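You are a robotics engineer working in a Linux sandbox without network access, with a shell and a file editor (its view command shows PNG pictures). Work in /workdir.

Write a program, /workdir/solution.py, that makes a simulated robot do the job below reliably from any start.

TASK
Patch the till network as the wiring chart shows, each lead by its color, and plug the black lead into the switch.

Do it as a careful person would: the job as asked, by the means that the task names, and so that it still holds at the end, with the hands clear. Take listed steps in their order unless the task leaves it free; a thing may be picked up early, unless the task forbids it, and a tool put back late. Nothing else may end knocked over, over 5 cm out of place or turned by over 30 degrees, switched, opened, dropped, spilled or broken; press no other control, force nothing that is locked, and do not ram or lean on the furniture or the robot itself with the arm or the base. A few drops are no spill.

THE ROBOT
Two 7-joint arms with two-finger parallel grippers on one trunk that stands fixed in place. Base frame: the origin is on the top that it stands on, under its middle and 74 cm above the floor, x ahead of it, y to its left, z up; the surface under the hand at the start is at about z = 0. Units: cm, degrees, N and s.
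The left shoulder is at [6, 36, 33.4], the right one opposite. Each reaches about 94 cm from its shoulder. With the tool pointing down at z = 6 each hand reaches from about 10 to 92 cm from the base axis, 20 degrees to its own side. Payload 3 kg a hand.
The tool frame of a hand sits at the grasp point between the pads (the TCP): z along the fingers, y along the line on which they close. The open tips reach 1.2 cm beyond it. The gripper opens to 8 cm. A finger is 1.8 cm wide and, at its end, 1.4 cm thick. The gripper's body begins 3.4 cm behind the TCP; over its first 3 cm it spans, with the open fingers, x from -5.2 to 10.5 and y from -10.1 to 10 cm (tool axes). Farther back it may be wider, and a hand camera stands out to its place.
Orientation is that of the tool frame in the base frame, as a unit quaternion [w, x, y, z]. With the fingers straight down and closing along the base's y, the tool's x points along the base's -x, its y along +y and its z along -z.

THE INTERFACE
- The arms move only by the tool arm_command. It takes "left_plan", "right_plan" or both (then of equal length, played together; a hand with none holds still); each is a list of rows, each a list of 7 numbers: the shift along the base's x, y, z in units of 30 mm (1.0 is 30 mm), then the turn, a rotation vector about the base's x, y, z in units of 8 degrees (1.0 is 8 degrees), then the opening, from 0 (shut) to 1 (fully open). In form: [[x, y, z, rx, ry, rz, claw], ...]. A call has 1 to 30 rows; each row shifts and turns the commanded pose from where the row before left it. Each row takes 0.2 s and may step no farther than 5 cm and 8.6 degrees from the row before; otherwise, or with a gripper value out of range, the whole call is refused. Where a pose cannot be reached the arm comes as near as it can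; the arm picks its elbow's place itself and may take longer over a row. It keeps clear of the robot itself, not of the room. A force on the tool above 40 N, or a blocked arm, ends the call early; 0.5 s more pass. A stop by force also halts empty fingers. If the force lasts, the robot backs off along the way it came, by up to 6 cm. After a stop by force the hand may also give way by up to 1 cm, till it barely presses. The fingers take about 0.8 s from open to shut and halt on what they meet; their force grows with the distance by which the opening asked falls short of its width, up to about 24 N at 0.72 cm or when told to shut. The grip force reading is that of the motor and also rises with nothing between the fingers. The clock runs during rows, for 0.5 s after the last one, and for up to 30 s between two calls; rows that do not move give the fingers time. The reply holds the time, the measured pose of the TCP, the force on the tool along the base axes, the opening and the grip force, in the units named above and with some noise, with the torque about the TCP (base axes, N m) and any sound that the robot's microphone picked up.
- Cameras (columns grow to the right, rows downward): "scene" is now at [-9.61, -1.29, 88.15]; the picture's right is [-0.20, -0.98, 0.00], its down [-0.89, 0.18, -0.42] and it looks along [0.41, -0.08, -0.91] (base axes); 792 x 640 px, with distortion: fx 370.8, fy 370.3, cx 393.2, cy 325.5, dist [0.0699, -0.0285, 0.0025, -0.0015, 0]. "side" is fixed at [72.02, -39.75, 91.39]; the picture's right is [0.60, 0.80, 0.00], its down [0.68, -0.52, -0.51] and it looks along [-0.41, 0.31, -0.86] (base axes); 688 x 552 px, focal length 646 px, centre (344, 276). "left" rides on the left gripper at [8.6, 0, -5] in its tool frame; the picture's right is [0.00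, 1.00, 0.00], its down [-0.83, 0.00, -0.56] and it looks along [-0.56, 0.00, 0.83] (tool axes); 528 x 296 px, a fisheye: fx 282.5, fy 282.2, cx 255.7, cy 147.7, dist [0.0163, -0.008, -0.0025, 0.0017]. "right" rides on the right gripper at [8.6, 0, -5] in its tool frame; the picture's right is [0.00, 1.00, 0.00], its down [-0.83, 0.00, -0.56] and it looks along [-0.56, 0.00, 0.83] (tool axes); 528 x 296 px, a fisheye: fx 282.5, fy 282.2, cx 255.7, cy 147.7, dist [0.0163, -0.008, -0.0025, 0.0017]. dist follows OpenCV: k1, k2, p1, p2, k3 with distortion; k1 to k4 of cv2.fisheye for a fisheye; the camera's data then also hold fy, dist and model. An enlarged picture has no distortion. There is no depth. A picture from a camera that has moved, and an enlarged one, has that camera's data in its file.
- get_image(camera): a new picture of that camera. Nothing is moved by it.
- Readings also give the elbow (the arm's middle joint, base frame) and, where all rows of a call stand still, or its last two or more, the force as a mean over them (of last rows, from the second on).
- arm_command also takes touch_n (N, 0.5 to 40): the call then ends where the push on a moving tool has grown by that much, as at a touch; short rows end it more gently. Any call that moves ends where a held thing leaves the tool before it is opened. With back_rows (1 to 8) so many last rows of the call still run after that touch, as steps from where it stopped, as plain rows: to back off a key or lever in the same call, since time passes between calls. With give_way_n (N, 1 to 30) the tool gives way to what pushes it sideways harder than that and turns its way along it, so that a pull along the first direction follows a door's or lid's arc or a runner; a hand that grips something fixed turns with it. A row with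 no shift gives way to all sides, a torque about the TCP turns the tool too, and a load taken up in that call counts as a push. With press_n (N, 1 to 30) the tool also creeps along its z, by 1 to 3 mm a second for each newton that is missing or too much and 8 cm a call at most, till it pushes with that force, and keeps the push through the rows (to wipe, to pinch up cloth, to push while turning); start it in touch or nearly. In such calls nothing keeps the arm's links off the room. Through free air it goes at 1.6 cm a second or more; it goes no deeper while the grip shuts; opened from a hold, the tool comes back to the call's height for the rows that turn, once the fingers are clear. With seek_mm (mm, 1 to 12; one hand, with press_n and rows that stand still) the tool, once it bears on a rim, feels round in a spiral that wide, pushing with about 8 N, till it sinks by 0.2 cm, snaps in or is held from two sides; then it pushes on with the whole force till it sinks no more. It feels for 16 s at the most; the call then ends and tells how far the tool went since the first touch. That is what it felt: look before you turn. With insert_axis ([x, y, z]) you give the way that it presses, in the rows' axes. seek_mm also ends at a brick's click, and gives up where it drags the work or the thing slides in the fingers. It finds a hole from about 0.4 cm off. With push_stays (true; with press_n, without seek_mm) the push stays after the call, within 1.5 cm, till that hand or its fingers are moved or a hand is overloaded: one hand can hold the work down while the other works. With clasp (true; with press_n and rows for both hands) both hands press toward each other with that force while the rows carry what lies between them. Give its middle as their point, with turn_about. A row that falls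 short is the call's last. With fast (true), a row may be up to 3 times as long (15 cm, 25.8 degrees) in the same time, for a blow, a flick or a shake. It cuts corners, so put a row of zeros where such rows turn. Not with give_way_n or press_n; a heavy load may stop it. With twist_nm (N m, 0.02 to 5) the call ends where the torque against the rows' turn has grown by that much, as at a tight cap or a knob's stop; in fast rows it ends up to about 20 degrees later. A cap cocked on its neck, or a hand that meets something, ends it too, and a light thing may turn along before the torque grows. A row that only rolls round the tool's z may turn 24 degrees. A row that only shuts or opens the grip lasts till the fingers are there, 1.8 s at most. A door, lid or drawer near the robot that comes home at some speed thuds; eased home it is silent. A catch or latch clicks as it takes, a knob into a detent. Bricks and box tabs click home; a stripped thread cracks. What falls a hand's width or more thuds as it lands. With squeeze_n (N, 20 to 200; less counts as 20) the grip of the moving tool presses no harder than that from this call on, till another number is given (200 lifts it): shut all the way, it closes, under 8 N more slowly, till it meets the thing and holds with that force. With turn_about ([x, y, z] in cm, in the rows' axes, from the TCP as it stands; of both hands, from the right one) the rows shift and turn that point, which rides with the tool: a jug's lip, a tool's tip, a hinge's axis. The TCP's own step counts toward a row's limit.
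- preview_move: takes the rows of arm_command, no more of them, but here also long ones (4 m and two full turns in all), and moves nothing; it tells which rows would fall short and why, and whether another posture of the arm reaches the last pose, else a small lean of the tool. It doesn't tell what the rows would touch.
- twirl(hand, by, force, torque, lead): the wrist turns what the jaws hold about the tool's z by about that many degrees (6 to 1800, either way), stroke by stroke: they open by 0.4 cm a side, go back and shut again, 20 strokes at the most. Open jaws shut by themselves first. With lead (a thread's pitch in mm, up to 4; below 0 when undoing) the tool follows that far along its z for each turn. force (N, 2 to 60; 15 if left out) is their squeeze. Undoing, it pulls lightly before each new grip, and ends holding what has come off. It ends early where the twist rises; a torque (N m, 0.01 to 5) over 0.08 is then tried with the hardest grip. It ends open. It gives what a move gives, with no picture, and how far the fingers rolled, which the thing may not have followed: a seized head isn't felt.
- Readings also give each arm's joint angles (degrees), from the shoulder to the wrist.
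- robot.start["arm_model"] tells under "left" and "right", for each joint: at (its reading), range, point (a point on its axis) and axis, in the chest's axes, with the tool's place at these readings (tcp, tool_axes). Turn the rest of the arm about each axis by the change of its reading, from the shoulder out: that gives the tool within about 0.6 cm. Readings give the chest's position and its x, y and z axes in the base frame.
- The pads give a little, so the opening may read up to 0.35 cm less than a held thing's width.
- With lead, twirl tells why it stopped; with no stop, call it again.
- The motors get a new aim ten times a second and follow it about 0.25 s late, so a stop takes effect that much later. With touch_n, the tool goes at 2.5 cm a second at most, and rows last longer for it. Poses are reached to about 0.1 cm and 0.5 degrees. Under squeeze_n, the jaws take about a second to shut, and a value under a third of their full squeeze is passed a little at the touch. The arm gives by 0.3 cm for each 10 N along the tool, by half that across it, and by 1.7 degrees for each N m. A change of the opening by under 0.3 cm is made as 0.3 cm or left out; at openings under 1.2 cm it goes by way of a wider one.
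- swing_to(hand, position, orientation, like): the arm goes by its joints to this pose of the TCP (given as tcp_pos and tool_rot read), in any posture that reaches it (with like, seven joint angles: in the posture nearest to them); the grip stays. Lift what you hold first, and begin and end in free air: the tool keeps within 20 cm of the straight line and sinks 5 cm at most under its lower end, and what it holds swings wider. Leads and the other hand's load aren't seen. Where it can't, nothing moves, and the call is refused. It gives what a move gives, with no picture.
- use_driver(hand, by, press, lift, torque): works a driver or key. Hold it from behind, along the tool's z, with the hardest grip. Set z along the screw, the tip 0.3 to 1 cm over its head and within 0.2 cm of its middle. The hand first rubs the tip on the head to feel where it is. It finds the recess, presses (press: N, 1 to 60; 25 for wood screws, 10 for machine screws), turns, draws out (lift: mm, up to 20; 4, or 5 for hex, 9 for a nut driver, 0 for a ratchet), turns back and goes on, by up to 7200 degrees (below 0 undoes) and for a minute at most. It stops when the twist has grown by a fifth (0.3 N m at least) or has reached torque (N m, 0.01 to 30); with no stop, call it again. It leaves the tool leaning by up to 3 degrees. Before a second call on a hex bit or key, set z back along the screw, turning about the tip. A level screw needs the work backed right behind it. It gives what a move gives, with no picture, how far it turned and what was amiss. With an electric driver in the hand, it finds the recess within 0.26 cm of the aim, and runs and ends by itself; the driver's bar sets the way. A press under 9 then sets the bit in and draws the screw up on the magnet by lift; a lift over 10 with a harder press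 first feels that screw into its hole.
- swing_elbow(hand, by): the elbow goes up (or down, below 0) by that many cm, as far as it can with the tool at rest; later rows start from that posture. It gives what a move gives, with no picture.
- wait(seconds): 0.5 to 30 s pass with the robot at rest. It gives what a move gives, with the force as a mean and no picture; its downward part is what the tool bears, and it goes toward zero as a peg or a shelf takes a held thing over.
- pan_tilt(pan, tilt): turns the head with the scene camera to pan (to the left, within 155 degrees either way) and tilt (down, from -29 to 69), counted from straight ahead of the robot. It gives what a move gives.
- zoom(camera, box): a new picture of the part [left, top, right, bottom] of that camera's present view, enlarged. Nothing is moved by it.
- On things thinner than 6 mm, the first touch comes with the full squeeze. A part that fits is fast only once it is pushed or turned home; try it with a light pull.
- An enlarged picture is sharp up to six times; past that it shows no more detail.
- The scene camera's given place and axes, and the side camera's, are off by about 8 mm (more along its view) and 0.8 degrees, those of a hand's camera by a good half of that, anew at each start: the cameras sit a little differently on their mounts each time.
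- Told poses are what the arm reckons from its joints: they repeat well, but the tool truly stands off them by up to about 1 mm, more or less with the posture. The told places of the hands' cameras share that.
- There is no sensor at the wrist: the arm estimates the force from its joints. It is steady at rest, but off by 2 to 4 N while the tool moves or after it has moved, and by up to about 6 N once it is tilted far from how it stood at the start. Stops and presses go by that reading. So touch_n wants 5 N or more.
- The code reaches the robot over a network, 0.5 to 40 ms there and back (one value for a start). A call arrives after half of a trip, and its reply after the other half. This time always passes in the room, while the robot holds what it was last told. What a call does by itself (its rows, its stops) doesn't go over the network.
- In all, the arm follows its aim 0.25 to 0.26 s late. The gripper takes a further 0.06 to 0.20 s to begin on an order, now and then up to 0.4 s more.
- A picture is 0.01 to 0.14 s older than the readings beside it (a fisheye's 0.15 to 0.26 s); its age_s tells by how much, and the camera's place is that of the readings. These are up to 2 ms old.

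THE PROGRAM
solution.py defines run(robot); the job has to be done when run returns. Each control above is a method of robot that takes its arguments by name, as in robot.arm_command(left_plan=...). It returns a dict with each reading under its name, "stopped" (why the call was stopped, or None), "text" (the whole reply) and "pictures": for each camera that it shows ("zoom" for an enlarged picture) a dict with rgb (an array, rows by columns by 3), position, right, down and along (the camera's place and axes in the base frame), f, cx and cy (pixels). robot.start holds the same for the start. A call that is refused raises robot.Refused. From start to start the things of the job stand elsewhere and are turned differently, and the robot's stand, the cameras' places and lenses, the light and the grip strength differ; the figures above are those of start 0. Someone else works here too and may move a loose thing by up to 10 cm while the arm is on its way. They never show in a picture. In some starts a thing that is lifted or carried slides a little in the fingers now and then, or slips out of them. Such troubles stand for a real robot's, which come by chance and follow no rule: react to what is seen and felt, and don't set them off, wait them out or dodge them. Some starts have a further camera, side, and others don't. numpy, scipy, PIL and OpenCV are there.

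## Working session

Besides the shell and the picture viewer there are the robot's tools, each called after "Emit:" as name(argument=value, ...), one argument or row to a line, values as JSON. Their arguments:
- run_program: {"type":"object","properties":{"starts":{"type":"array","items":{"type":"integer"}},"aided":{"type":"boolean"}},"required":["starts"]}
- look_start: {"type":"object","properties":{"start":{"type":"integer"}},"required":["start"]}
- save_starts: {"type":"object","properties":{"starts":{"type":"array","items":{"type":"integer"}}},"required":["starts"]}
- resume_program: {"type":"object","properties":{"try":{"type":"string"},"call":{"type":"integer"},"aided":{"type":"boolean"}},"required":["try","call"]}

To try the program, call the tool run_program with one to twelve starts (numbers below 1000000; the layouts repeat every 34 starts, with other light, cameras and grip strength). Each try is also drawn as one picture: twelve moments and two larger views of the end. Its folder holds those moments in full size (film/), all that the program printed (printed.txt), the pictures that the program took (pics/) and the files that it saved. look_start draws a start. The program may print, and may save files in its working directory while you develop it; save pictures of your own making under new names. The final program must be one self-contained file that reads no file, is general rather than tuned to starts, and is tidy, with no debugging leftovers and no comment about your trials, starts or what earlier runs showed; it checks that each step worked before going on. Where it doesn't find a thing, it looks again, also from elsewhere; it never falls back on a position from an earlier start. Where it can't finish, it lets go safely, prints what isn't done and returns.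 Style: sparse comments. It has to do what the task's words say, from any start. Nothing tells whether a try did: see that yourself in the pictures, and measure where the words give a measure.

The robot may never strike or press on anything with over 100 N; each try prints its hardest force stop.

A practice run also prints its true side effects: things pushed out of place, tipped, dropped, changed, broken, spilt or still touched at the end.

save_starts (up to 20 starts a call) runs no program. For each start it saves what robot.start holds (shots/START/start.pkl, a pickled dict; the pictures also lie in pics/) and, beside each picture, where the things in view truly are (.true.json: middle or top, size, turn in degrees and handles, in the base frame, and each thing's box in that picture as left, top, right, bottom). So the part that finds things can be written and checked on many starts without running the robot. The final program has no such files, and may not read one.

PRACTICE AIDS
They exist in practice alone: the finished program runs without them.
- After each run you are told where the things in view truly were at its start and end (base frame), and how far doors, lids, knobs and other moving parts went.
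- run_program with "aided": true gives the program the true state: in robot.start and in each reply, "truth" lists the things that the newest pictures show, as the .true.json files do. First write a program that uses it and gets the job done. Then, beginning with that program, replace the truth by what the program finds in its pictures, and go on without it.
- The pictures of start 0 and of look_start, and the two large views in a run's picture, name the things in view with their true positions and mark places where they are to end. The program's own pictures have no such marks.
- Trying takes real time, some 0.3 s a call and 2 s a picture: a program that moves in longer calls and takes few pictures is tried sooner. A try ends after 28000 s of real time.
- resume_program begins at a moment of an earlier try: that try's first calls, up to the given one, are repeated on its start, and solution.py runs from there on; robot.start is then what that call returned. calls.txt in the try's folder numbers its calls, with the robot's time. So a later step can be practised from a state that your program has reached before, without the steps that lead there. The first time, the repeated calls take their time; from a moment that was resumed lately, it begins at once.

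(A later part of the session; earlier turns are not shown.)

```bash
cd /workdir; cat src/p2_leads.py src/p3_arm.py
```

```text
# ---------------------------------------------------------------- plugs and leads

class Shape:
    """A plug's rounded body and its tapered sleeve, as points on two convex hulls."""

    def __init__(self, length, nose, sleeve, root, tip, half=(0.75, 0.7), rounding=0.12):
        self.length, self.nose, self.tail = length, nose, -length - sleeve
        corner = block([0, 1], [0, 1], [0, 1])[1:]
        corner = np.array([length / 2, *half]) - rounding + rounding * corner / norm(corner, axis=1, keepdims=True)
        self.body = (block([-1, 1], [-1, 1], [-1, 1])[:, None] * corner).reshape(-1, 3) - [length / 2, 0, 0]
        ring = heading(np.arange(0, 360, 15))
        self.sleeve = np.concatenate([np.c_[np.full(len(ring), x), r * ring] for x, r in ((-length, root), (self.tail, tip))])

    def outline(self, view, T):
        """Points of the plug, in its own frame, that lie on its silhouette."""
        hulls, rims = [], []
        for part in (self.body, self.sleeve):
            pixels = view.project(apply(T, part)).astype(np.float32)
            order = cv2.convexHull(pixels, returnPoints=False).ravel()
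            ring = part[np.r_[order, order[0]]]
            along = np.r_[0, np.cumsum(norm(np.diff(ring, axis=0), axis=1))]
            rims.append(np.stack([np.interp(np.arange(0, along[-1], 0.1), along, axis) for axis in ring.T], 1))
            hulls.append(pixels[order])
        points = [point for rim, hull in zip(rims, hulls[::-1])
                  for point, pixel in zip(rim, view.project(apply(T, rim)))
                  if cv2.pointPolygonTest(hull, tuple(map(float, pixel)), False) < 0]
        return np.array([p for p in points if p[0] > self.tail + 0.05])


PATCH_PLUG, BLACK_PLUG = Shape(2.5, 1.3, 1.2, 0.52, 0.35), Shape(2.4, 1.0, 1.2, 0.45, 0.25)


def shape_of(colour):
    return BLACK_PLUG if colour == 'black' else PATCH_PLUG


def fit_plug(view, colour, prior, spread, shifts=((0, 0, 0, 0, 0, 0),)):
    """Fits the plug's silhouette to the picture. Gives its pose and the share of outline that matches."""
    shape, mask = shape_of(colour), (tint(view.rgb, colour) > 0).astype(np.uint8)
    inside, outside = (cv2.distanceTransform(m, cv2.DIST_L2, cv2.DIST_MASK_PRECISE) for m in (mask, 1 - mask))
    field = cv2.GaussianBlur(np.clip(outside - inside, -300, 300), (0, 0), 1.0) / view.scale(prior[:3])

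    def gaps(v, points):
        pixels = view.project(apply(frame(v), points))
        return ndi.map_coordinates(field, pixels.T[::-1], order=1, mode='constant', cval=1.0)

    def cost(v, points, soft):
        gap = gaps(v, points) / soft
        return np.r_[np.sign(gap) * np.sqrt(np.log1p(gap ** 2)), (v - prior) / spread]

    best = None
    for shift in shifts:
        v = prior + shift
        for soft in (0.25, 0.08, 0.035):
            points = shape.outline(view, frame(v))
            v = least_squares(cost, v, x_scale=[1, 1, 1, 30, 30, 30], args=(points, soft), max_nfev=25).x
        match = np.mean(np.abs(gaps(v, shape.outline(view, frame(v)))) < 0.06)
        if best is None or match > best[1] + 0.03:
            best = v, match
        if match > 0.85:
            break
    return best


@dataclass
class Plug:
    colour: str
    pose: np.ndarray
    cable: np.ndarray


class Bench:
    """The leads that one picture shows, seen from straight above."""

    def __init__(self, view, xs, ys, cell, plugged):
        self.cell, self.corner = cell, np.array([xs[0], ys[0]])
        points = grid(np.arange(*xs, cell), np.arange(*ys, cell), [0.6])[:, :, 0]
        pixels = view.project(points)
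        seen = view.shows(pixels) & ~((points[..., 0] > 0.2) & (np.abs(points[..., 1] + 26.1) < 32.5))
        self.masks, self.marks = {}, []
        for n, colour in enumerate(COLOURS):
            tinted = ndi.map_coordinates(tint(view.rgb, colour), np.moveaxis(pixels, -1, 0)[::-1], order=1)
            mask = (tinted > 0) & seen
            if colour == 'black':
                mask &= norm(points[..., :2] - SUPPLY_EXIT, axis=-1) < BLACK_LENGTH
            tall = ndi.uniform_filter(mask.astype(np.float32), int(1.1 / cell) | 1) > 0.85
            tall = ndi.maximum_filter(tall, int(1.4 / cell) | 1) | ((points[..., 0] > -8) & (colour in plugged))
            self.masks[colour] = mask.astype(np.float32)
            self.marks.append(np.c_[points[mask][:, :2], tall[mask], np.full(mask.sum(), n)])
        self.marks = np.concatenate(self.marks)

    def at(self, image, xy, order=0):
        return ndi.map_coordinates(image, np.moveaxis((xy - self.corner) / self.cell, -1, 0), order=order)

    def plugs(self, colour):
        """The plugs of that colour, best first."""
        shape, own = shape_of(colour), self.masks[colour]
        # Where another lead lies on top, it is taken as half likely to hide this one.
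        mask = np.maximum(own, 0.5 * np.max([self.masks[c] for c in PATCH_COLOURS], 0))
        dense = ndi.uniform_filter(mask, int(1.5 / self.cell) | 1) > 0.62
        dense &= ndi.uniform_filter(own, int(1.5 / self.cell) | 1) > 0.3
        stride = max(1, round(0.15 / self.cell))
        middles = np.argwhere(dense[::stride, ::stride]) * stride * self.cell + self.corner
        if not len(middles):
            return []
        middles = middles[::1 + len(middles) // 3000]
        half = shape.length / 2
        regions = [(0.7, block(np.linspace(0.2 - half, half - 0.2, 6), [-0.55, -0.2, 0.2, 0.55], [0])),
                   (0.3, block(-half - np.linspace(0.3, 1.8, 6), [0], [0])),
                   (-0.35, block(half + np.linspace(0.45, 1.2, 3), [-0.4, 0, 0.4], [0])),
                   (-0.35, block(np.linspace(-half, half, 5), [-1.3, 1.3], [0])),
                   (-0.3, block(-half - np.linspace(0.6, 1.4, 3), [-0.85, 0.85], [0]))]
        yaws = np.arange(-180, 180, 5.0)
        score = sum(weight * self.at(mask if weight > 0 else own,
                                     middles[:, None, None] + apply(frame(pose(yaw=yaws)), region)[..., :2]).mean(2)
                    for weight, region in regions)
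        found = []
        while score.max() > 0.66 and len(found) < 6:
            i = score.max(1).argmax()
            near = norm(middles - middles[i], axis=1) < 2.2
            rows, columns = np.nonzero((score > score.max() - 0.03) & near[:, None])
            yaw = bearing(heading(yaws[columns]).mean(0))
            front = middles[rows].mean(0) + half * heading(yaw)
            cable = self.trace(colour, front + shape.tail * heading(yaw), yaw + 180)
            if len(cable) > 3:
                found.append(Plug(colour, pose(*front, 0.7, yaw), cable))
            score[near] = 0
        return found

    def trace(self, colour, start, yaw):
        """Follows a cable in steps of 0.5 cm, across short gaps."""
        soft = ndi.gaussian_filter(self.masks[colour], 0.22 / self.cell)
        turns, points, gap = np.arange(-24.0, 25, 3), [start], 0
        while len(points) < 84 and gap < 8:
            ahead = points[-1] + heading(yaw + turns)[:, None] * np.array([0.6, 1.1, 1.6])[:, None]
            score = self.at(soft, ahead, 1).mean(1) - 0.001 * np.abs(turns)
            gap = gap + 1 if score.max() < 0.2 else 0
            yaw += 0 if gap else turns[score.argmax()]
            points.append(points[-1] + 0.5 * heading(yaw))
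        return np.array(points[:len(points) - gap])

    def centred(self, colour, cable):
        """A cable's line from another picture, moved onto the cable in this one."""
        across = heading(bearing(np.gradient(cable, axis=0)) + 90)
        offsets = np.arange(-1.5, 1.55, 0.05)
        cuts = self.at(self.masks[colour], cable[:, None] + across[:, None] * offsets[:, None])
        width = cuts.sum(1) * 0.05
        good = np.flatnonzero((width > 0.2) & (width < 0.9))
        if len(good) < 6:
            return None
        shift = np.interp(np.arange(len(cable)), good, (cuts @ offsets)[good] / cuts.sum(1)[good])
        return cable + across * shift[:, None]

    def others(self, plug):
        """Marks (x, y, tall, colour) of all but this plug and its cable."""
        local = apply(inv(frame(plug.pose * [1, 1, 0, 1, 0, 0])), self.marks[:, :3] * [1, 1, 0])
        own = (np.abs(local[:, 0] + 1.7) < 2.9) & (np.abs(local[:, 1]) < 1.6)
        own |= cKDTree(plug.cable).query(self.marks[:, :2], distance_upper_bound=0.9)[0] < 0.9
        return self.marks[~(own & (self.marks[:, 3] == COLOURS.index(plug.colour)))]


def covered(marks, hands, half_width):
    """How many marks lie under or between the fingers, for each pose."""
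    counts = np.zeros(len(hands), int)
    if len(marks):
        near = cKDTree(marks[:, :2]).query_ball_point(hands[:, :2], np.hypot(1.0, half_width))
        for n, (hand, width) in enumerate(zip(hands, np.broadcast_to(half_width, len(hands)))):
            offsets = marks[near[n], :2] - hand[:2]
            counts[n] = np.sum((np.abs(offsets @ heading(hand[3])) < 1.0) & (np.abs(offsets @ heading(hand[3] + 90)) < width))
    return counts


def finger_points(opening):
    pads = block([-0.9, 0.9], [opening / 2, opening / 2 + 1.4], [-1.2, 0.8])
    shanks = np.concatenate([block([-1, 1], [opening / 2 + 1.4 + 0.42 * (z - 0.8)], [z]) for z in (1.5, 2.2, 2.9)])
    return np.concatenate([np.r_[pads, shanks] * [1, side, 1] for side in (-1, 1)])


HAND_POINTS = np.concatenate([
    block([-2.4, 2.4], np.linspace(-10.1, 10.1, 31), [3.4]), block([-1.2, 0, 1.2], [-10.1, 10.1], [3.4]),
    block([-3.2, 3.2], np.linspace(-10.3, 10.3, 11), [5.0]), block([3.4, 4.4, 5.4], [-1.6, 0, 1.6], [4.4]),
    block([-7.4, -9.2, -11.0], [-2.2, 2.2], [3.4])])


# ---------------------------------------------------------------- arms

class Arm:
    """One arm with its camera, driven in the board's frame."""

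    def __init__(self, job, name):
        self.job, self.name = job, name
        self.side = 1 if name == 'left' else -1
        self.shoulder = np.array(job.robot.start['chest position']) + [6.0, 36.0 * self.side, 0.0]
        self.mount = np.zeros(6)
        self.opening = min(8.0, float(self.reading('gripper_width')))
        self.goal = self.measured(self.wound_yaw())

    def reading(self, key):
        return np.array(self.job.reply[f'{self.name}_{key}'], float)

    def measured(self, near_yaw):
        T = np.eye(4)
        T[:3, :3] = Rotation.from_quat(np.roll(self.reading('tool_rot'), -1)).as_matrix() @ FLIP
        T[:3, 3] = self.reading('tcp_pos')
        return coords(T, near_yaw)

    def to_base(self, v):
        board = self.job.board
        return np.concatenate([apply(frame(board), v[..., :3]), v[..., 3:] + [board[3], 0, 0]], -1)

    def to_board(self, v):
        board = self.job.board
        return np.concatenate([apply(inv(frame(board)), v[..., :3]), v[..., 3:] - [board[3], 0, 0]], -1)

    @property
    def aim(self):
        return self.to_board(self.goal)

    @property
    def at(self):
        return self.to_board(self.measured(self.goal[3]))

    @property
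    def force(self):
        return self.reading('contact_force') @ frame(self.job.board)[:3, :3]

    def strain(self, v):
        """Below 1 where the arm can take the pose; the yaw counts with its winding."""
        v = self.to_base(v)
        up = frame(v)[..., :3, 2]
        flange = v[..., :3] + 20.7 * up - self.shoulder
        radial = flange - np.sum(flange * up, -1, keepdims=True) * up
        stretch = norm(flange - 8.8 * radial / norm(radial, axis=-1, keepdims=True), axis=-1)
        twist = self.side * (v[..., 3] - bearing(flange)) + 45.0
        other = flange[..., :2] + [0.0, 2 * self.shoulder[1]]
        crowding = (20.5 + 0.4 * np.clip(self.side * -other[..., 1] + 3, 0, 12)) / norm(other, axis=-1)
        return np.max([np.abs(stretch - 46.75) / 23.75, np.abs(twist) / 152.0, crowding], 0)

    def reaches(self, v):
        """Whether the hand can come down to the pose along its fingers."""
        return np.max([self.strain(backed(v, height)) for height in (0, 6, 12)], 0) < 1

    def rows(self, path, step):
        rows, last = [], self.goal
        for v in map(self.to_base, path):
            count = int(max(1, np.ceil(norm(v[:3] - last[:3]) / step), np.ceil(np.abs(v - last)[3:].sum() / 8.2)))
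            frames = [frame(last + (v - last) * k / count) for k in range(count + 1)]
            for a, b in zip(frames, frames[1:]):
                turn = Rotation.from_matrix(b[:3, :3] @ a[:3, :3].T).as_rotvec(degrees=True)
                rows.append(np.r_[(b - a)[:3, 3] / 3.0, turn / 8.0, self.opening / 8.0].tolist())
            last = v
        return rows

    def can(self, path):
        """Whether the robot says that it can follow the whole path from here."""
        rows = np.array(self.rows(path, 4.5))
        merged = []
        for group in np.array_split(rows, min(len(rows), 30)):
            turn = Rotation.identity()
            for row in group:
                turn = Rotation.from_rotvec(8.0 * row[3:6], degrees=True) * turn
            merged.append(np.r_[group[:, :3].sum(0), turn.as_rotvec(degrees=True) / 8.0, group[-1, 6]].tolist())
        try:
            return 'fall short' not in self.job.robot.preview_move(**{f'{self.name}_plan': merged})['text']
        except self.job.robot.Refused:
            return False

    def move(self, *path, opening=None, step=4.5, rest=0, **options):
        """Follows the path; returns why it was cut short, or None."""
        if opening is not None:
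            self.opening = opening
        rows = self.rows(path, step) if path else []
        rows += [[0.0] * 6 + [float(self.opening) / 8.0]] * max(rest, not path)
        for first in range(0, len(rows), 30):
            reply = self.job.robot.arm_command(**{f'{self.name}_plan': rows[first:first + 30]}, **options)
            self.job.reply = reply
            last = first + 30 >= len(rows)
            if reply['stopped'] or 'press_n' in options:
                self.goal = self.measured(self.wound_yaw())
                return reply['stopped']
            if last and path:
                self.goal = self.to_base(path[-1])
        return None

    def wound_yaw(self):
        """The hand's yaw with its winding, roughly, from the wrist's last joint."""
        return bearing(self.reading('tcp_pos') - self.shoulder) + self.side * self.reading('joint angles')[6]

    def go(self, *path, **options):
        stopped = self.move(*path, **options)
        if stopped or (path and norm((self.at - path[-1])[:3]) > 1.0):
            raise Trouble(f'the {self.name} arm did not arrive ({stopped or "out of reach"})')

    def swing(self, azimuth, radius, z, yaw):
        """By the joints to an upright pose, with the elbow straight over the arm."""
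        upper, fore, out, rise = 32.7, 39.3, radius - 8.8, z + 20.7 - self.shoulder[2]
        span = np.hypot(out, rise)
        elbow = 206.7 - np.degrees(np.arccos((upper ** 2 + fore ** 2 - span ** 2) / (2 * upper * fore)))
        lean = 75.4 - np.degrees(np.arctan2(rise, out) + np.arccos((upper ** 2 + span ** 2 - fore ** 2) / (2 * upper * span)))
        like = [-self.side * azimuth, lean, 0.0, elbow, 0.0, 180 - lean - elbow, self.side * (yaw - azimuth)]
        goal = pose(*(self.shoulder[:2] + radius * heading(azimuth)), z, yaw)
        orientation = np.roll(Rotation.from_matrix(frame(goal)[:3, :3] @ FLIP).as_quat(), 1)
        self.job.reply = self.job.robot.swing_to(hand=self.name, position=goal[:3].tolist(),
                                                 orientation=orientation.tolist(), like=[float(q) for q in like])
        self.goal = self.measured(self.wound_yaw()) if self.job.reply['stopped'] else goal
        if self.job.reply['stopped']:
            raise Trouble(f'the {self.name} arm was stopped on its way')

    def polar(self, v, z):
        offset = v[:2] - self.shoulder[:2]
        return np.array([bearing(offset), np.clip(norm(offset), 30, 70), z, v[3]])

    def travel(self, target, z=TRAVEL_Z):
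        """Up, then round the arm's own base to above the target."""
        start, end = self.polar(self.goal, max(self.goal[2], TRAVEL_Z)), self.polar(self.to_base(target), z)
        if self.goal[2] < TRAVEL_Z - 1:
            high = pose(*(self.shoulder[:2] + start[1] * heading(start[0])), *start[2:])
            self.move(self.to_board(np.r_[self.goal[:2], self.goal[2] + 5, self.goal[3:]]), self.to_board(high))
        for share in np.linspace(0, 1, 2 + int(abs(end[0] - start[0]) / 75))[1:]:
            self.swing(*(start + share * (end - start)))

    def park(self):
        azimuth = PARK_AZIMUTH * self.side
        spot = self.to_board(pose(*(self.shoulder[:2] + PARK_REACH * heading(azimuth)), PARK_Z, azimuth))
        if norm(self.aim - spot) > 0.5:
            self.travel(spot, PARK_Z)

    def picture(self, zoom):
        """A zoomed picture as the robot tells it, in the base frame."""
        row, width = zoom
        box = [256 - width / 2, row - 2, 256 + width / 2, row + 2]
        return View.of(self.job.robot.zoom(camera=self.name, box=box)['pictures']['zoom'])

    def look(self, zoom):
        view = self.picture(zoom)
        return view.placed(inv(frame(self.job.board)) @ view.T @ frame(self.mount))
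```

```bash
cd /workdir; cat src/p4_setup.py src/p5_plan.py
```

```text
# ---------------------------------------------------------------- the job

@dataclass
class Grasp:
    cost: float
    kind: str
    arm: Arm
    hand: np.ndarray
    opening: float
    direct: bool
    plug: Plug
    port: int


class Job:
    def __init__(self, robot):
        self.robot, self.reply = robot, robot.start
        self.board = pose()
        self.ports = PORTS.copy()
        self.arms = [Arm(self, 'left'), Arm(self, 'right')]
        self.scene = None
        self.scene_fix = np.eye(4)
        self.wiring = None
        self.bench = None
        self.plugged, self.home = set(), set()
        self.setbacks = Counter()

    def park(self):
        for arm in self.arms:
            arm.park()

    def scene_zoom(self, corners):
        """The scene camera's zoom on the given points, in the board's frame."""
        pixels = self.scene.placed(self.scene_fix @ self.scene.T).project(corners)
        size = np.array(self.scene.rgb.shape[1::-1])
        box = np.r_[np.clip(pixels.min(0), 0, size - 20), np.clip(pixels.max(0), 20, size)]
        view = View.of(self.robot.zoom(camera='scene', box=box.round().tolist())['pictures']['zoom'])
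        return view.placed(self.scene_fix @ view.T)

    def locate_board(self):
        for pan, tilt in ((0, 62), (35, 55), (-35, 55), (0, 45), (70, 55), (-70, 55)):
            self.reply = self.robot.pan_tilt(pan=pan, tilt=tilt)
            self.scene = View.of(self.robot.get_image(camera='scene')['pictures']['scene'])
            board = find_board(self.scene, (30, 0), 75, 0.3)
            if board is None:
                continue
            self.scene_fix = inv(frame(board))
            view = self.scene_zoom(block([-5, 14], [-15, -52], [BOX_TOP]))
            shift = find_board(view, (4, SWITCH_MIDDLE), 20, 0.08)
            if shift is not None:
                self.board = coords(frame(board) @ frame(shift))
                self.scene_fix = inv(frame(self.board))
                return
        raise Trouble('the switch was not found')

    def read_wiring(self):
        for left, right in ((15, -50), (25, -20), (-5, -65)):
            self.wiring = read_chart(self.scene_zoom(block([22], [left, right], [8, 27])))
            if self.wiring:
                self.wiring['black'] = [POWER]
                return
        raise Trouble('the wiring chart could not be read')

    def calibrate(self):
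        """Finds the ports and how each hand's camera sits, from several views of the ports."""
        def stations(y, swing):
            return [pose(-4, y, 13, 0, 8), pose(-5, y + swing / 8, 11, -swing, 8), pose(-5, y - swing / 8, 11, swing, 8)]

        def plan(arm):
            middles = (-6.6, -30.7)
            y, swing = min(((y, swing) for y in middles for swing in (40, 30, 20)),
                           key=lambda o: max(0.93, arm.strain(np.array(stations(*o))).max()) - o[1] / 2000 + arm.side * o[0] / 1e4)
            other = pose(-4, sum(middles) - y, 13)
            return stations(y, swing) + [other if arm.strain(other) < 0.98 else pose(-3.2, y, 8, 0, 5)]

        views = []
        for arm, path in sorted(((arm, plan(arm)) for arm in self.arms), key=lambda item: item[1][0][1]):
            if views:
                arm.travel(path[0])
            else:
                self.find_switch_from_above(arm)
            for station in path:
                arm.move(station, opening=8.0, rest=2)
                views.append((arm, arm.picture(NEAR)))
            self.adjust(views)
            arm.park()
        self.align_scene()

    def align_scene(self):
        """Corrects the scene camera's told place by where it shows the ports."""
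        view = self.scene_zoom(block([-3, 3], [3, -46], [3.4]))
        found = [(port, find_port(view, port, 1.1, False)) for port in self.ports[:POWER]]
        seen = [(port, view.project(spot)) for port, spot in found if spot is not None]
        if len(seen) >= 5:
            ports, pixels = map(np.array, zip(*seen))

            def fix(x):
                return frame(pose(0, -20, 3.4)) @ frame(x) @ frame(pose(0, 20, -3.4))

            def cost(x):
                error = (view.placed(fix(x) @ view.T).project(ports) - pixels).ravel() / view.scale(ports[0]) / 0.05
                return np.r_[error / (1 + error ** 2) ** 0.25, x / [0.5, 0.5, 1, 1, 1, 1]]

            x = least_squares(cost, np.zeros(6)).x
            DBG('scene fix', len(seen), x, np.abs(cost(x)[:-6]).max())
            self.scene_fix = fix(x) @ self.scene_fix

    def find_switch_from_above(self, arm):
        for x, y, z in ((2, SWITCH_MIDDLE, 30), (-5, SWITCH_MIDDLE + 5, 30), (-8, SWITCH_MIDDLE - 5, 25)):
            arm.travel(pose(x, y, z))
            arm.move(pose(x, y, z), opening=8.0, rest=2)
            shift = find_board(arm.look(WIDE), (4, SWITCH_MIDDLE), 20, 0.08)
            if shift is not None:
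                self.board = coords(frame(self.board) @ frame(shift))
                return
        raise Trouble('the hand camera does not see the switch')

    def adjust(self, views):
        """Fits the board's pose, the switch's place on it and the cameras' mounts to the ports seen."""
        def unpack(x):
            ports = PORTS.copy()
            ports[SWITCH] += x[4:7]
            mounts = {arm: x[7 + 6 * n:13 + 6 * n] for n, arm in enumerate(self.arms)}
            return start + pose(*x[:4]), ports, mounts, x[19:].reshape(-1, 3)

        def placed(x):
            board, ports, mounts, slips = unpack(x)
            to_board = inv(frame(board))
            return ports, [view.placed(frame(pose(*slip)) @ to_board @ view.T @ frame(mounts[arm]))
                           for (arm, view), slip in zip(views, slips)]

        def misfit(x):
            ports, cameras = placed(x)
            return np.concatenate([(cameras[n].project(ports[k]) - pixel) / cameras[n].scale(ports[k])
                                   for n, k, pixel in seen])

        def cost(x):
            error = misfit(x) / 0.012
            return np.r_[error / (1 + (error / 3) ** 2) ** 0.25, x / spread]

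        start = self.board.copy()
        spread = np.r_[2, 2, 0.05, 3, 0.04, 0.3, 0.03, [0.6] * 12, [0.05] * 3 * len(views)]
        x = np.r_[np.zeros(7), self.arms[0].mount, self.arms[1].mount, np.zeros(3 * len(views))]
        for search in (1.6, 1.1, 0.2):
            ports, cameras = placed(x)
            seen = []
            for n, camera in enumerate(cameras):
                for k in np.flatnonzero(camera.shows(camera.project(ports), 20)):
                    found = find_port(camera, ports[k], search, k == POWER)
                    if found is not None:
                        seen.append((n, k, camera.project(found)))
            if not seen:
                raise Trouble('no port was seen')
            x = least_squares(cost, x, x_scale=spread).x
        good = norm(misfit(x).reshape(-1, 2), axis=1) < 0.06
        if len({n for (n, _, _), ok in zip(seen, good) if ok}) < len(views) - 1:
            raise Trouble('the views of the ports do not agree')
        self.board, self.ports, mounts, _ = unpack(x)
        for arm in self.arms:
            arm.mount = mounts[arm]
        DBG('adjust', len(seen), good.sum(), np.abs(misfit(x)).mean(), self.board, x[4:7], x[7:19], np.abs(x[19:]).max())

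    # ------------------------------------------------------------ planning

    def clear(self, hands, opening, margin=0.2):
        """Whether the hand in each of these poses keeps off the board's boxes and the robot's feet."""
        points = apply(frame(hands), np.r_[HAND_POINTS, finger_points(opening)])
        x, y, z = np.moveaxis(points, -1, 0)
        hit = np.zeros(x.shape, bool)
        for x0, x1, y0, y1, top in SOLIDS:
            hit |= (x > x0 - margin) & (x < x1 + margin) & (y > y0 - margin) & (y < y1 + margin) & (z < top + 0.15)
        for foot, radius in ((pose(), 5.6), *((pose(*arm.shoulder), 10.4) for arm in self.arms)):
            middle = self.arms[0].to_board(foot)
            hit |= (x - middle[0]) ** 2 + (y - middle[1]) ** 2 < radius ** 2
        return ~hit.any(-1) & (z[..., :len(HAND_POINTS)].min(-1) > 1.7)

    @staticmethod
    def stand(spots, yaw, pitch, roll, opening, floor):
        """Hand poses whose fingers straddle the spots, with their lowest corner at the floor's height."""
        hands = pose(0, 0, 0, yaw, pitch, roll)
        T = frame(hands)
        hands[:, 2] = floor - apply(T, finger_points(opening))[..., 2].min(1)
        up = T[:, :3, 2]
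        hands[:, :2] = spots[..., :2] + up[:, :2] * ((hands[:, 2] - spots[..., 2]) / up[:, 2])[:, None]
        return hands

    @staticmethod
    def winding(yaw, port):
        """The yaw from which turning to the port bends the cable the natural way, without a loop."""
        middle = 0 if port == POWER else 90 if port in OUTLETS else -90
        return middle + wrap(yaw - middle)

    def serves(self, arm, port):
        return arm.strain(pose(*self.ports[port]) + pose([-7.5, -1.4], 0, [3, 0.6])).max() < 1

    def plug_grasps(self, plug, port, others):
        """Ways to take the plug by its sides."""
        spot = apply(frame(plug.pose), [GRIP_X, 0, 0]) + [0, 0, 0.25]
        lift = np.clip(spot[2] - 0.95, 0, 3)
        for opening in (3.0, 2.2):
            flip, pitch, roll, floor = combinations([0, 180], [0, 7, 14, -10], [0, 5, -5, 9, -9, 13, -13, 16, -16],
                                                    np.array([0.13, 0.4, 0.65, 0.85]) + lift)
            hands = self.stand(spot, self.winding(plug.pose[3], port) + flip, pitch, roll, opening, floor)
            bite = spot[2] + 0.45 - apply(frame(hands), [[0, -0.75, -1.2], [0, 0.75, -1.2]])[..., 2].max(1)
            level = pose(*spot, hands[:, 3])
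            width = opening / 2 + 1.5
            free = covered(others, level[:1], 0.8) + np.where(floor > 0.6, covered(others[others[:, 2] > 0], level[:1], width),
                                                             covered(others, level[:1], width)) < 3
            cost = 3 * np.clip(1.1 - bite, 0, 1) + np.abs(roll) / 8 + np.abs(pitch) / 8 + 0.7 * (opening < 3)
            yield 'plug', opening, hands, np.where(free & (bite > 0.36), cost, np.inf), flip == 0

    def cable_grasps(self, plug, others):
        """Ways to pinch the cable, to move a plug that cannot be taken where it lies."""
        steps = np.arange(3, min(len(plug.cable) - 3, 60), 2)
        if len(steps):
            spots = np.c_[plug.cable[steps], np.full(len(steps), 0.3)]
            yaws = bearing(plug.cable[steps - 2] - plug.cable[steps + 2])
            free = covered(others, pose(*spots.T, yaws), 2.6) < 3
            n, flip, pitch, roll = combinations(np.arange(len(steps)), [0, 180], [0, 12, -12], [0, 5, -5])
            hands = self.stand(spots[n], yaws[n] + flip, pitch, roll, 2.0, 0.06)
            cost = 6 + np.abs(steps[n] - 5) / 7 + flip / 180 + np.abs(pitch) / 8 + np.abs(roll) / 3
            yield 'cable', 2.0, hands, np.where(free[n], cost, np.inf), False

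    def drag_grasps(self, plug, others):
        """Ways to press on a plug that lies by the board and slide it out."""
        if plug.pose[0] > -11:
            along, back, yaw, pitch = combinations([-1.25, -0.6, -1.9], [0, 0.35, 0.7], [0, 25, -25], [5, 10, 15])
            spots = apply(frame(plug.pose), np.c_[along, 0 * along, 0 * along]) + np.c_[-back, 0 * back, 0 * back + 0.7]
            hands = self.stand(spots, yaw, pitch, 0, 0.0, spots[:, 2] - 0.05)
            crowd = covered(others[others[:, 2] > 0], hands, 1.5)
            cost = 8 + np.abs(along + 1.25) + 2 * back + np.abs(yaw) / 25 + pitch / 10 + np.minimum(crowd / 10, 6)
            yield 'drag', 0.0, hands, cost, False

    def grasps(self, plug, port, bench):
        """Every way found to get at the plug, cheapest first."""
        others, found = bench.others(plug), []
        for kind, opening, hands, cost, forward in (*self.plug_grasps(plug, port, others),
                                                    *self.cable_grasps(plug, others), *self.drag_grasps(plug, others)):
            cost = np.where(self.clear(hands, opening), cost, np.inf)
            for arm in self.arms:
                for turn in (0, 360, -360):
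                    wound = hands + pose(yaw=turn)
                    direct = forward & np.full(len(hands), turn == 0 and self.serves(arm, port))
                    total = cost + 4 * (kind == 'plug') * ~direct + 5 * np.clip(arm.strain(wound) - 0.8, 0, 1)
                    total[~arm.reaches(wound)] = np.inf
                    total += self.setbacks[plug.colour, port, kind, arm.name]
                    found += [Grasp(total[n], kind, arm, wound[n], opening, direct[n], plug, port)
                              for n in np.argsort(total)[:12] if np.isfinite(total[n])]
        return sorted(found, key=lambda grasp: grasp.cost)

    def anchor(self, plug, port):
        """The lead's other end, and how far the plug can get from it; no limit if that end is loose."""
        if plug.colour == 'black':
            return SUPPLY_EXIT, BLACK_LENGTH - 4
        for other in set(self.wiring[plug.colour]) & self.plugged - {port}:
            return self.ports[other][:2] + [-8, 0], PATCH_LENGTH - 8
        far = plug.cable[-1] - plug.pose[:2]
        return plug.pose[:2] + far * PATCH_LENGTH / norm(far), np.inf

    def destinations(self, grasp):
        """Hand poses, best first, that lay the held lead down so that its plug is easy to take."""
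        plug, port, arm = grasp.plug, grasp.port, grasp.arm
        others = self.bench.others(plug)[::2]
        steps, turns = np.arange(-22, 23, 2.0), np.arange(-90, 91, 15.0)
        dx, dy, turn = combinations(steps, steps, turns)
        places = plug.pose * [1, 1, 0, 1, 0, 0] + pose(dx, dy, 0, turn)
        takes = pose(*(places[:, :2] + GRIP_X * heading(places[:, 3])).T, 1.35, self.winding(places[:, 3], port))
        easy = self.clear(takes, 3.0) & (places[:, 0] < -3)
        easy &= np.any([a.reaches(takes) & self.serves(a, port) for a in self.arms], 0)
        easy[easy] = covered(others, takes[easy], 3.0) < 2
        room = ndi.uniform_filter(easy.reshape(len(steps), len(steps), -1).astype(float), 3, mode='nearest').ravel()

        anchor, limit = self.anchor(plug, port)
        before, after = plug.pose[:2] - anchor, places[:, :2] - anchor
        stretch = norm(after, axis=1) - norm(before)
        cost = (8 * ~easy + 10 * (1 - room) + 0.15 * np.hypot(dx, dy) + 0.15 * np.clip(-stretch, 0, None)
                + 0.05 * np.abs(turn - wrap(bearing(after) - bearing(before))))
        cost += 0.5 * np.clip(np.abs(places[:, 1] + 20) - 34, 0, None) + 10 * (np.hypot(dx, dy) < 3)

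        offset = apply(frame(pose(yaw=turn)), [np.r_[grasp.hand[:2] - plug.pose[:2], 0]])[:, 0, :2]
        hands = pose(*(places[:, :2] + offset).T, grasp.hand[2], grasp.hand[3] + turn, *grasp.hand[4:])
        usable = (norm(after, axis=1) <= max(limit, norm(before))) & (places[:, 0] < -3)
        usable &= arm.reaches(hands) & self.clear(hands, 3.0)
        order = np.flatnonzero(usable)[np.argsort(cost[usable])][:200]
        order = order[np.argsort(cost[order] + 3 * (covered(others, hands[order], 2.6) > 1))]
        DBG('destinations', [(places[n][[0, 1, 3]], round(cost[n], 1), easy[n], round(room[n], 2)) for n in order[:2]])
        return hands[order[:6]]

    def assign(self, colour, plugs):
        """Pairs the lead's loose plugs with its empty ports; the plug further left goes to the outlet."""
        empty = [port for port in self.wiring[colour] if port not in self.plugged]
        plugs = sorted(plugs[:len(empty)], key=lambda plug: -plug.pose[1])
        if len(plugs) == 1 and len(empty) == 2:
            empty = empty[:1] if plugs[0].pose[1] > plugs[0].cable[-1][1] else empty[1:]
        return list(zip(plugs, empty))

    def choose(self, ends):
        """The next grasp: a lead that is half done comes first, then the one nearest the board."""
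        def urgency(colour):
            nearest = max(plug.pose[0] for plug, _ in ends if plug.colour == colour)
            return not self.plugged & set(self.wiring[colour]), -nearest

        order = sorted({plug.colour for plug, _ in ends}, key=urgency)
        options = []
        for plug, port in ends:
            for grasp in self.grasps(plug, port, self.bench)[:1]:
                anchor, limit = self.anchor(plug, port)
                shove = PATCH_LENGTH - 8 - norm(self.ports[port][:2] + [-8, 0] - anchor) if np.isinf(limit) else 0
                options.append((grasp.cost + 6 * order.index(plug.colour) + 0.2 * max(shove, 0)
                                + 1.5 * (port in SWITCH), grasp))
                DBG('   option', round(options[-1][0], 1), plug.colour, port, plug.pose[[0, 1, 3]], grasp.kind, grasp.arm.name, grasp.hand, grasp.opening, grasp.direct)
        return min(options, key=lambda option: option[0])[1] if options else None
```

```bash
cd /workdir; cat src/p6_act.py src/dbg.py; cat tmp/t_survey.py tmp/replay.py tmp/util.py
```

```text
    # ------------------------------------------------------------ looking

    def survey(self, view, colours):
        """Maps the bench from one picture; gives the loose plugs, each with the port it belongs in."""
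        self.bench = Bench(view, (-42, 4), (-72, 26), 0.15, self.plugged_colours())
        ends = []
        for colour in colours:
            seated = [view.project(self.ports[port]) for port in self.wiring[colour] if port in self.plugged]
            loose = [plug for plug in self.bench.plugs(colour)
                     if all(norm(view.project(plug.pose[:3]) - pixel) > 1.5 * view.scale(plug.pose[:3]) for pixel in seated)]
            ends += self.assign(colour, loose)
        return ends

    def plugged_colours(self):
        return {colour for colour, ports in self.wiring.items() if self.plugged & set(ports)}

    def shows_plugged(self, view, colour, port):
        mask = (tint(view.rgb, colour) > 0).astype(np.float32)
        spine = block(np.linspace(-2.2, -0.4, 6), [-0.4, 0, 0.4], [0.6])
        tries = self.ports[port] + block([-0.6, -0.3, 0, 0.3], np.linspace(-0.9, 0.9, 7), [0])[:, None] + spine
        return ndi.map_coordinates(mask, np.moveaxis(view.project(tries), -1, 0)[::-1], order=0).mean(1).max() > 0.8

    def overview(self):
        """The scene camera's picture of the bench, with the record of plugged ports brought up to date."""
        self.park()
        view = self.scene_zoom(block([-34, 8], [20, -66], [0]))
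        self.plugged = {port for colour, ports in self.wiring.items() for port in ports
                        if self.shows_plugged(view, colour, port)}
        self.home &= self.plugged
        return view

    def next_grasp(self, view, colours):
        """Chooses from the scene camera's picture, and looks with the hands where that shows too little."""
        ends = self.survey(view, colours)
        missing = {port for colour in colours for port in self.wiring[colour]} - self.plugged - {port for _, port in ends}
        grasp = self.choose(ends)
        begun = self.plugged_colours()
        if grasp and not any(missing & set(self.wiring[colour]) for colour in begun & set(colours)):
            return grasp
        scene_bench = self.bench
        for arm, station in self.lookouts(missing):
            arm.travel(station)
            arm.move(station, opening=8.0, rest=2)
            found = self.choose([end for end in self.survey(arm.look(WIDE), colours) if end[1] in missing])
            if found and found.arm is arm:
                return found
            arm.park()
            if found:
                return found
        self.bench = scene_bench
        return grasp

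    def lookouts(self, ports):
        """Poses from which a hand's camera sees the bench before its own shoulder, then the middle."""
        left, right = self.arms
        for arm in (left, right) if any(port in OUTLETS for port in ports) else (right, left):
            yield arm, arm.to_board(pose(*(arm.shoulder[:2] + [33, 0]), TRAVEL_Z, -180 * arm.side))
        for arm in self.arms:
            yield arm, pose(-16, -24 + 12 * arm.side, TRAVEL_Z)

    def look_again(self, grasp, zoom):
        """Plans the grasp afresh from the hand's own picture."""
        arm, plug = grasp.arm, grasp.plug
        view = arm.look(zoom)
        x, y = grasp.hand[:2]
        bench = Bench(view.above_fingers(), (x - 11, x + 11), (y - 11, y + 11), 0.1, self.plugged_colours())
        if grasp.kind == 'cable':
            cable = bench.centred(plug.colour, plug.cable)
            if cable is None:
                raise Trouble(f'the {plug.colour} cable is no longer there')
            plug = Plug(plug.colour, plug.pose + np.r_[cable[0] - plug.cable[0], 0, 0, 0, 0], cable)
        else:
            near = [p for p in bench.plugs(plug.colour) if norm(p.pose[:2] - plug.pose[:2]) < 7]
            if not near:
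                raise Trouble(f'the {plug.colour} plug is no longer there')
            seen = min(near, key=lambda p: norm(p.pose[:2] - plug.pose[:2]))
            place, match = fit_plug(view, plug.colour, seen.pose, [1, 1, 0.12, 15, 3, 4])
            DBG('   fit', seen.pose, place, match, TRUTH(self, plug.colour))
            cable = plug.cable if norm(place[:2] - plug.pose[:2]) < 2 else seen.cable
            plug = Plug(plug.colour, place if match > 0.4 else seen.pose, np.r_[seen.cable, cable[len(seen.cable):]])
        options = [g for g in self.grasps(plug, grasp.port, bench)
                   if g.arm is arm and g.kind == grasp.kind and abs(g.hand[3] - grasp.hand[3]) < 100
                   and (g.kind != 'cable' or norm(g.hand[:2] - grasp.hand[:2]) < 4)]
        for option in options[:4]:
            if arm.can([backed(option.hand, 6), option.hand]):
                DBG('   plan', option.kind, option.hand, option.opening, option.cost)
                return option
        raise Trouble(f'the {plug.colour} lead cannot be taken that way')

    def held_pose(self, arm, colour, guess):
        """A picture from the hand, and the pose of the plug in the hand's frame."""
        view = arm.look(HELD)
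        shifts = [pose(), pose(-0.5), pose(0.5), pose(pitch=15), pose(pitch=-15), pose(z=-0.5), pose(1.0), pose(-1.0)]
        held, match = fit_plug(view.placed(inv(frame(arm.at)) @ view.T), colour, guess * [1, 0, 1, 0, 1, 1],
                               [0.3, 0.1, 0.2, 1.5, 6, 5], shifts)
        DBG('   held', held, match, arm.reading('gripper_width'), coords(frame(arm.at) @ frame(held)), TRUTH(self, colour))
        if match < 0.35:
            raise Trouble(f'the {colour} plug is not seen in the hand')
        return view, held

    # ------------------------------------------------------------ handling

    def take(self, grasp):
        """Brings the fingers down round the lead, looking twice on the way. Gives the grasp as made."""
        arm = grasp.arm
        arm.travel(backed(grasp.hand, 12))
        for height, zoom in ((12, DOWN), (6, CLOSE)):
            hover = backed(grasp.hand, height)
            arm.go(*([backed(grasp.hand, 20)] if height == 12 else []), hover, opening=grasp.opening, rest=2)
            grasp = self.look_again(grasp, zoom)
        arm.go(backed(grasp.hand, 3), opening=grasp.opening, step=2)
        aim = grasp.hand + np.r_[(arm.aim - arm.at)[:3], 0, 0, 0]
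        for _ in range(2):
            if not arm.move(aim, step=0.5, touch_n=12) or arm.force[2] > 6:
                break
        miss = arm.at - grasp.hand
        DBG('   down', miss, arm.force)
        if miss[2] > 0.3 or norm(miss[:2]) > 0.5:
            raise Trouble(f'the fingers did not get down to the {grasp.plug.colour} lead')
        return grasp

    def handle(self, grasp):
        grasp = self.take(grasp)
        arm, colour = grasp.arm, grasp.plug.colour
        if grasp.kind == 'drag':
            return self.drag(grasp)
        arm.move(opening=0.0)
        width = float(arm.reading('gripper_width'))
        DBG('   width', width)
        if not (1.2 < width < 1.75 if grasp.kind == 'plug' else 0.12 < width < 0.75):
            arm.move(opening=grasp.opening)
            raise Trouble(f'the fingers did not close on the {colour} {grasp.kind} alone')
        held = coords(inv(frame(arm.at)) @ frame(grasp.plug.pose))
        raised = backed(arm.aim, 2)
        arm.go(raised, np.r_[raised[:2], max(CARRY_Z, raised[2]), raised[3:]], step=1, rest=2)
        if grasp.direct:
            _, held = self.held_pose(arm, colour, held)
            if self.insertable(arm, held, grasp.port):
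                return self.insert(grasp, held)
        self.lay_down(grasp)

    def drag(self, grasp):
        arm = grasp.arm
        pressed = arm.aim - pose(z=0.3)
        arm.move(pressed, step=0.3)
        distance = np.clip(grasp.plug.pose[0] + 6.5, 5, 7)
        arm.move(pressed - pose(distance), step=0.7)

    def lay_down(self, grasp):
        arm = grasp.arm
        for hand in [*self.destinations(grasp), grasp.hand]:
            path = [np.r_[hand[:2], CARRY_Z, hand[3:]], hand + pose(z=2)]
            if arm.can(path + [hand]):
                break
        arm.go(*path, step=1.5)
        arm.move(hand + pose(z=0.05), step=0.5, touch_n=12)
        arm.move(opening=grasp.opening + 0.4)

    def let_go(self, arm):
        """Sets down whatever the hand still holds, away from the boxes, and lifts the hand clear."""
        if arm.opening == 0 and arm.reading('gripper_width') > 0.12:
            here = arm.aim
            away = pose(min(here[0], -12), here[1], max(here[2], 3), here[3])
            arm.move(np.r_[away[0], here[1:]], away, step=1.5)
            arm.move(away * [1, 1, 0, 1, 1, 1] + pose(z=1.6), step=0.5, touch_n=10)
        if arm.opening == 0 and arm.reading('gripper_width') > 0.12:
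            arm.move(opening=3.0)

    # ------------------------------------------------------------ plugging

    @staticmethod
    def hand_for(held, place):
        """The hand's pose that puts the held plug at that place, square to the boxes."""
        return coords(frame(pose(*place)) @ inv(frame(held)))

    def insertable(self, arm, held, port):
        hands = np.array([self.hand_for(held, self.ports[port] + [x, 0, 0]) for x in (0, -4)])
        firm = held[2] > -1.6 and 0.9 < held[0] < 2.7 and abs(held[4]) < 25 and abs(held[5]) < 16
        return firm and self.clear(hands[:1], 1.5, 0.05)[0] and arm.strain(hands).max() < 1.03

    def insert(self, grasp, held):
        arm, colour, port = grasp.arm, grasp.plug.colour, grasp.port
        nose, target = shape_of(colour).nose, self.ports[port]
        before = self.hand_for(held, target + [-6, 0, 0])
        path = [np.r_[before[:2], CARRY_Z, before[3:]]]
        if not arm.can(path + [before, self.hand_for(held, target)]):
            return self.lay_down(grasp)
        arm.go(*path, step=2)
        for attempt in range(4):
            # Held low, the plug leaves the port in view beyond its nose.
            dip = np.clip(0.3 - held[4] / 18, 0, 1.2)
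            arm.go(self.hand_for(held, target + [-nose - 2.4, 0, -dip]), step=1, rest=2)
            view, held = self.held_pose(arm, colour, held)
            if not self.insertable(arm, held, port):
                arm.go(path[0], step=1)
                return self.lay_down(grasp)
            found = find_port(view, target, 0.45, port == POWER)
            DBG('   port', target, found)
            mouth = (target if found is None else found) + [-nose, 0, 0]
            ready = self.hand_for(held, mouth + [-0.5, 0, 0])
            arm.go(ready - pose(0.5), step=0.5, rest=1)
            arm.go(arm.aim + (ready - arm.at), step=0.25, rest=1)
            DBG('   ready', arm.at - ready)
            snapped = self.push(arm)
            depth = (arm.at - ready)[0] - 0.5
            DBG('   depth', depth, snapped, arm.at - ready, arm.force, TRUTH(self, colour))
            if snapped or depth > 0.6 * nose:
                if snapped:
                    self.home.add(port)
                arm.move(opening=2.6)
                return None
            arm.go(arm.aim - pose(1.5), step=0.5)
        raise Trouble(f'the {colour} plug does not go into {PORT_NAMES[port]}')

    def push(self, arm):
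        """Pushes the held plug home, feeling for the opening; tells whether it was heard to snap in."""
        arm.move(rest=5, press_n=27, seek_mm=3, insert_axis=frame(self.board)[:3, 0].tolist())
        DBG('   push', [l for l in self.reply['text'].split('\n') if not l.startswith(('left_', 'right_', 'chest', 'head', 'left j', 'right j'))])
        return 'heard' in self.reply['text'] and ('snap' in self.reply['text'] or 'click' in self.reply['text'])

    def press_home(self, colour, port):
        """Takes a plug that sits in its port again and pushes it all the way in."""
        arm = min(self.arms, key=lambda a: a.strain(pose(*self.ports[port]) - pose(4)))
        hover = pose(*self.ports[port]) + pose(-1.5, 0, 6)
        arm.travel(hover)
        arm.go(hover, opening=2.6, rest=2)
        place, match = fit_plug(arm.look(CLOSE), colour, pose(*self.ports[port]), [1, 0.2, 0.1, 3, 4, 3],
                                [pose(), pose(-0.6), pose(-1.1)])
        DBG('   in port', place - pose(*self.ports[port]), match)
        if match < 0.35:
            raise Trouble(f'the {colour} plug does not sit in {PORT_NAMES[port]}')
        grip = pose(place[0] + GRIP_X - 0.2, place[1], place[2] + 0.6)
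        arm.go(backed(grip, 3))
        if arm.move(grip, step=0.5, touch_n=12) and arm.at[2] > grip[2] + 0.3:
            raise Trouble(f'the fingers did not get round the plug in {PORT_NAMES[port]}')
        arm.move(opening=0.0)
        start = arm.at[0]
        if self.push(arm) or place[0] + arm.at[0] - start > self.ports[port][0] - 0.25:
            self.home.add(port)
        arm.move(opening=2.6)

    # ------------------------------------------------------------ the whole job

    def prepare(self):
        for arm in self.arms:
            arm.move(np.r_[arm.aim[:2], max(arm.aim[2], PARK_Z), arm.aim[3:]])
        self.park()
        self.locate_board()
        self.read_wiring()
        self.calibrate()

    def step(self, tries):
        """Does one thing towards the job; False when nothing is left that can be done."""
        view = self.overview()
        DBG('plugged', self.plugged, 'home', self.home)
        todo = [c for c in COLOURS if not self.home >= set(self.wiring[c]) and tries[c] < 14]
        todo = [c for c in todo if c != 'black'] or todo
        if not todo:
            return False
        for colour in todo:
            for port in set(self.wiring[colour]) & self.plugged - self.home:
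                tries[colour] += 1
                self.press_home(colour, port)
                return True
        grasp = self.next_grasp(view, todo)
        if grasp is None:
            tries.update({colour: 5 for colour in todo})
            return True
        DBG('DO', grasp.plug.colour, grasp.port, grasp.kind, grasp.arm.name, grasp.hand, grasp.direct)
        tries[grasp.plug.colour] += 1
        key = grasp.plug.colour, grasp.port, grasp.kind, grasp.arm.name
        self.setbacks[key] += 2.5
        self.handle(grasp)
        self.setbacks[key] -= 1.5
        return True

    def work(self):
        tries, going = Counter(), True
        for _ in range(70):
            try:
                going = self.step(tries)
            except (Trouble, self.robot.Refused) as trouble:
                print(f'{trouble}; looking again')
                for arm in self.arms:
                    self.let_go(arm)
            if not going:
                break


def run(robot):
    job = Job(robot)
    try:
        job.prepare()
        job.work()
    except (Trouble, robot.Refused) as trouble:
        print(f'Stopped: {trouble}')
    if job.wiring is None:
        print('Not done: no lead is plugged in')
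        return
    undone = [f'{colour} in {PORT_NAMES[port]}' for colour, ports in job.wiring.items()
              for port in ports if port not in job.home]
    print('Not done: ' + ', '.join(undone) if undone else 'All leads are plugged in as the chart shows.')


import pickle as _pickle, time as _time
np.set_printoptions(precision=2, suppress=True, linewidth=200)
class _Proxy:
    def __init__(s, r): s._r = r; s.start = r.start; s.Refused = r.Refused; s.log = [('start', {}, r.start)]; s.t = 0
    def __getattr__(s, n):
        def f(**k):
            try: r = getattr(s._r, n)(**k)
            except s.Refused as e:
                s.log.append((n, k, str(e))); print('   REFUSED', n, e); raise
            s.log.append((n, k, r)); s.t = r.get('time_s', s.t)
            if r.get('stopped') or 'heard' in r.get('text', ''): print('   #', len(s.log) - 1, r.get('stopped'), [l for l in r['text'].split('\n') if 'heard' in l or 'sank' in l or 'felt' in l])
            return r
        return f
_P = [None]
def DBG(*a): print(f'[{len(_P[0].log)-1} {_P[0].t:.0f}s]' if _P[0] else '', *[np.round(x, 3) if isinstance(x, (float, np.floating)) else x for x in a])
def TRUTH(job, colour=None):
    for n, k, r in _P[0].log[::-1]:
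        if isinstance(r, dict) and r.get('truth'):
            t = r['truth']; t = t['things'] if isinstance(t, dict) else t
            out = []
            for x in t:
                if 'plug' in x['name'] and (colour is None or x['name'].startswith(colour)):
                    yaw = x['yaw'] + 90; c = np.array(x['centre'], float); c[:2] += (0.7 if 'black' in x['name'] else 0.6) * heading(yaw)
                    out.append((x['name'].split()[0], np.r_[apply(inv(frame(job.board)), c), wrap(yaw - job.board[3]), 90 - x['tilt']]))
            return out
    return []
_run = run
def run(robot):
    p = _P[0] = _Proxy(robot); t = _time.time(); c = _time.process_time()
    try: _run(p)
    finally:
        if getattr(robot, 'replay', False) is not True: _pickle.dump(p.log, open('log.pkl', 'wb'))
        print('real', round(_time.time() - t), 'cpu', round(_time.process_time() - c), 'calls', len(p.log))
import sys,time; sys.path.insert(0,'tmp'); sys.path.insert(0,'.')
from replay import *
import solution as S
from solution import *
from util import *
import glob
ims=[]
for run,b in (('009_start7',pose(23.54,6.43,0,45)),('009_start8',pose(39.52,57.06,0,.46)),('009_start11',pose(40.4,26.37)),('009_start27',pose(32,36.75))):
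    r=Fake('runs/'+run); job=Job(r); job.board=b; job.wiring={'yellow':[0,6],'green':[1,4],'red':[2,7],'black':[8]}
    z=[x for n,k,x in r.log if n=='zoom' and k['camera']=='scene'][2]
    v=View.of(z['pictures']['zoom']); v=v.placed(inv(frame(b))@v.T)
    t=time.time(); ends=job.survey(v,COLOURS); t1=time.time(); g=job.choose(ends); print(run,t1-t,time.time()-t1)
    B=job.bench; im=v.sample(grid(np.arange(-42,4,.15),np.arange(-72,26,.15),[.6])[:,:,0])[0].copy()
    for c,col in zip(COLOURS,((255,255,0),(0,255,0),(255,0,0),(0,0,255))): im[B.masks[c]>0]=col
    for p,port in ends:
        q=((p.cable-B.corner)/B.cell)[:,::-1]; cv2.polylines(im,[q.astype(np.int32)],False,(255,255,255),1)
        a=((np.array([p.pose[:2],p.pose[:2]+2*heading(p.pose[3])])-B.corner)/B.cell)[:,::-1].astype(int); cv2.arrowedLine(im,tuple(a[0]),tuple(a[1]),(0,0,0),2)
    ims.append(im[::-1,::-1])
    for p,port in ends:
        g=job.grasps(p,port,B)
        if g and not g[0].direct: t=time.time(); job.destinations(g[0]); print('   for',p.colour,port,time.time()-t)
save('tmp/a.png',*ims,cols=2,w=960)
import pickle, sys, runpy, numpy as np
class Refused(Exception): pass
class End(BaseException): pass
class Fake:
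    replay=True; Refused=Refused
    def __init__(s,run,upto=None):
        s.log=pickle.load(open(f'{run}/log.pkl','rb')); s.start=s.log[0][2]; s.i=0; s.upto=upto or len(s.log)-1
    def __getattr__(s,n):
        def f(**k):
            s.i+=1
            if s.i>s.upto: raise End()
            m,kk,r=s.log[s.i]
            if m!=n: print('DIVERGED at',s.i,m,n); raise End()
            if isinstance(r,str): raise Refused(r)
            return r
        return f
import json, cv2, numpy as np
def pic(S,f):
    j=json.load(open(f[:-4]+'.json')); j['rgb']=np.ascontiguousarray(cv2.imread(f)[...,::-1]); return S.View.of(j)
def save(f,*ims,cols=4,w=480):
    out=[]
    for im in ims:
        if im.ndim==2: im=np.repeat(im[...,None],3,2)
        im=np.ascontiguousarray(np.clip(im,0,255).astype(np.uint8)); out.append(cv2.resize(im,(w,int(im.shape[0]*w/im.shape[1])),interpolation=cv2.INTER_AREA))
    rows=[]
    for i in range(0,len(out),cols):
        g=out[i:i+cols]; r=np.zeros((max(x.shape[0] for x in g),w*cols,3),np.uint8)
        for j,x in enumerate(g): r[:x.shape[0],j*w:(j+1)*w]=x
        rows.append(r)
    cv2.imwrite(f,np.vstack(rows)[...,::-1])
```

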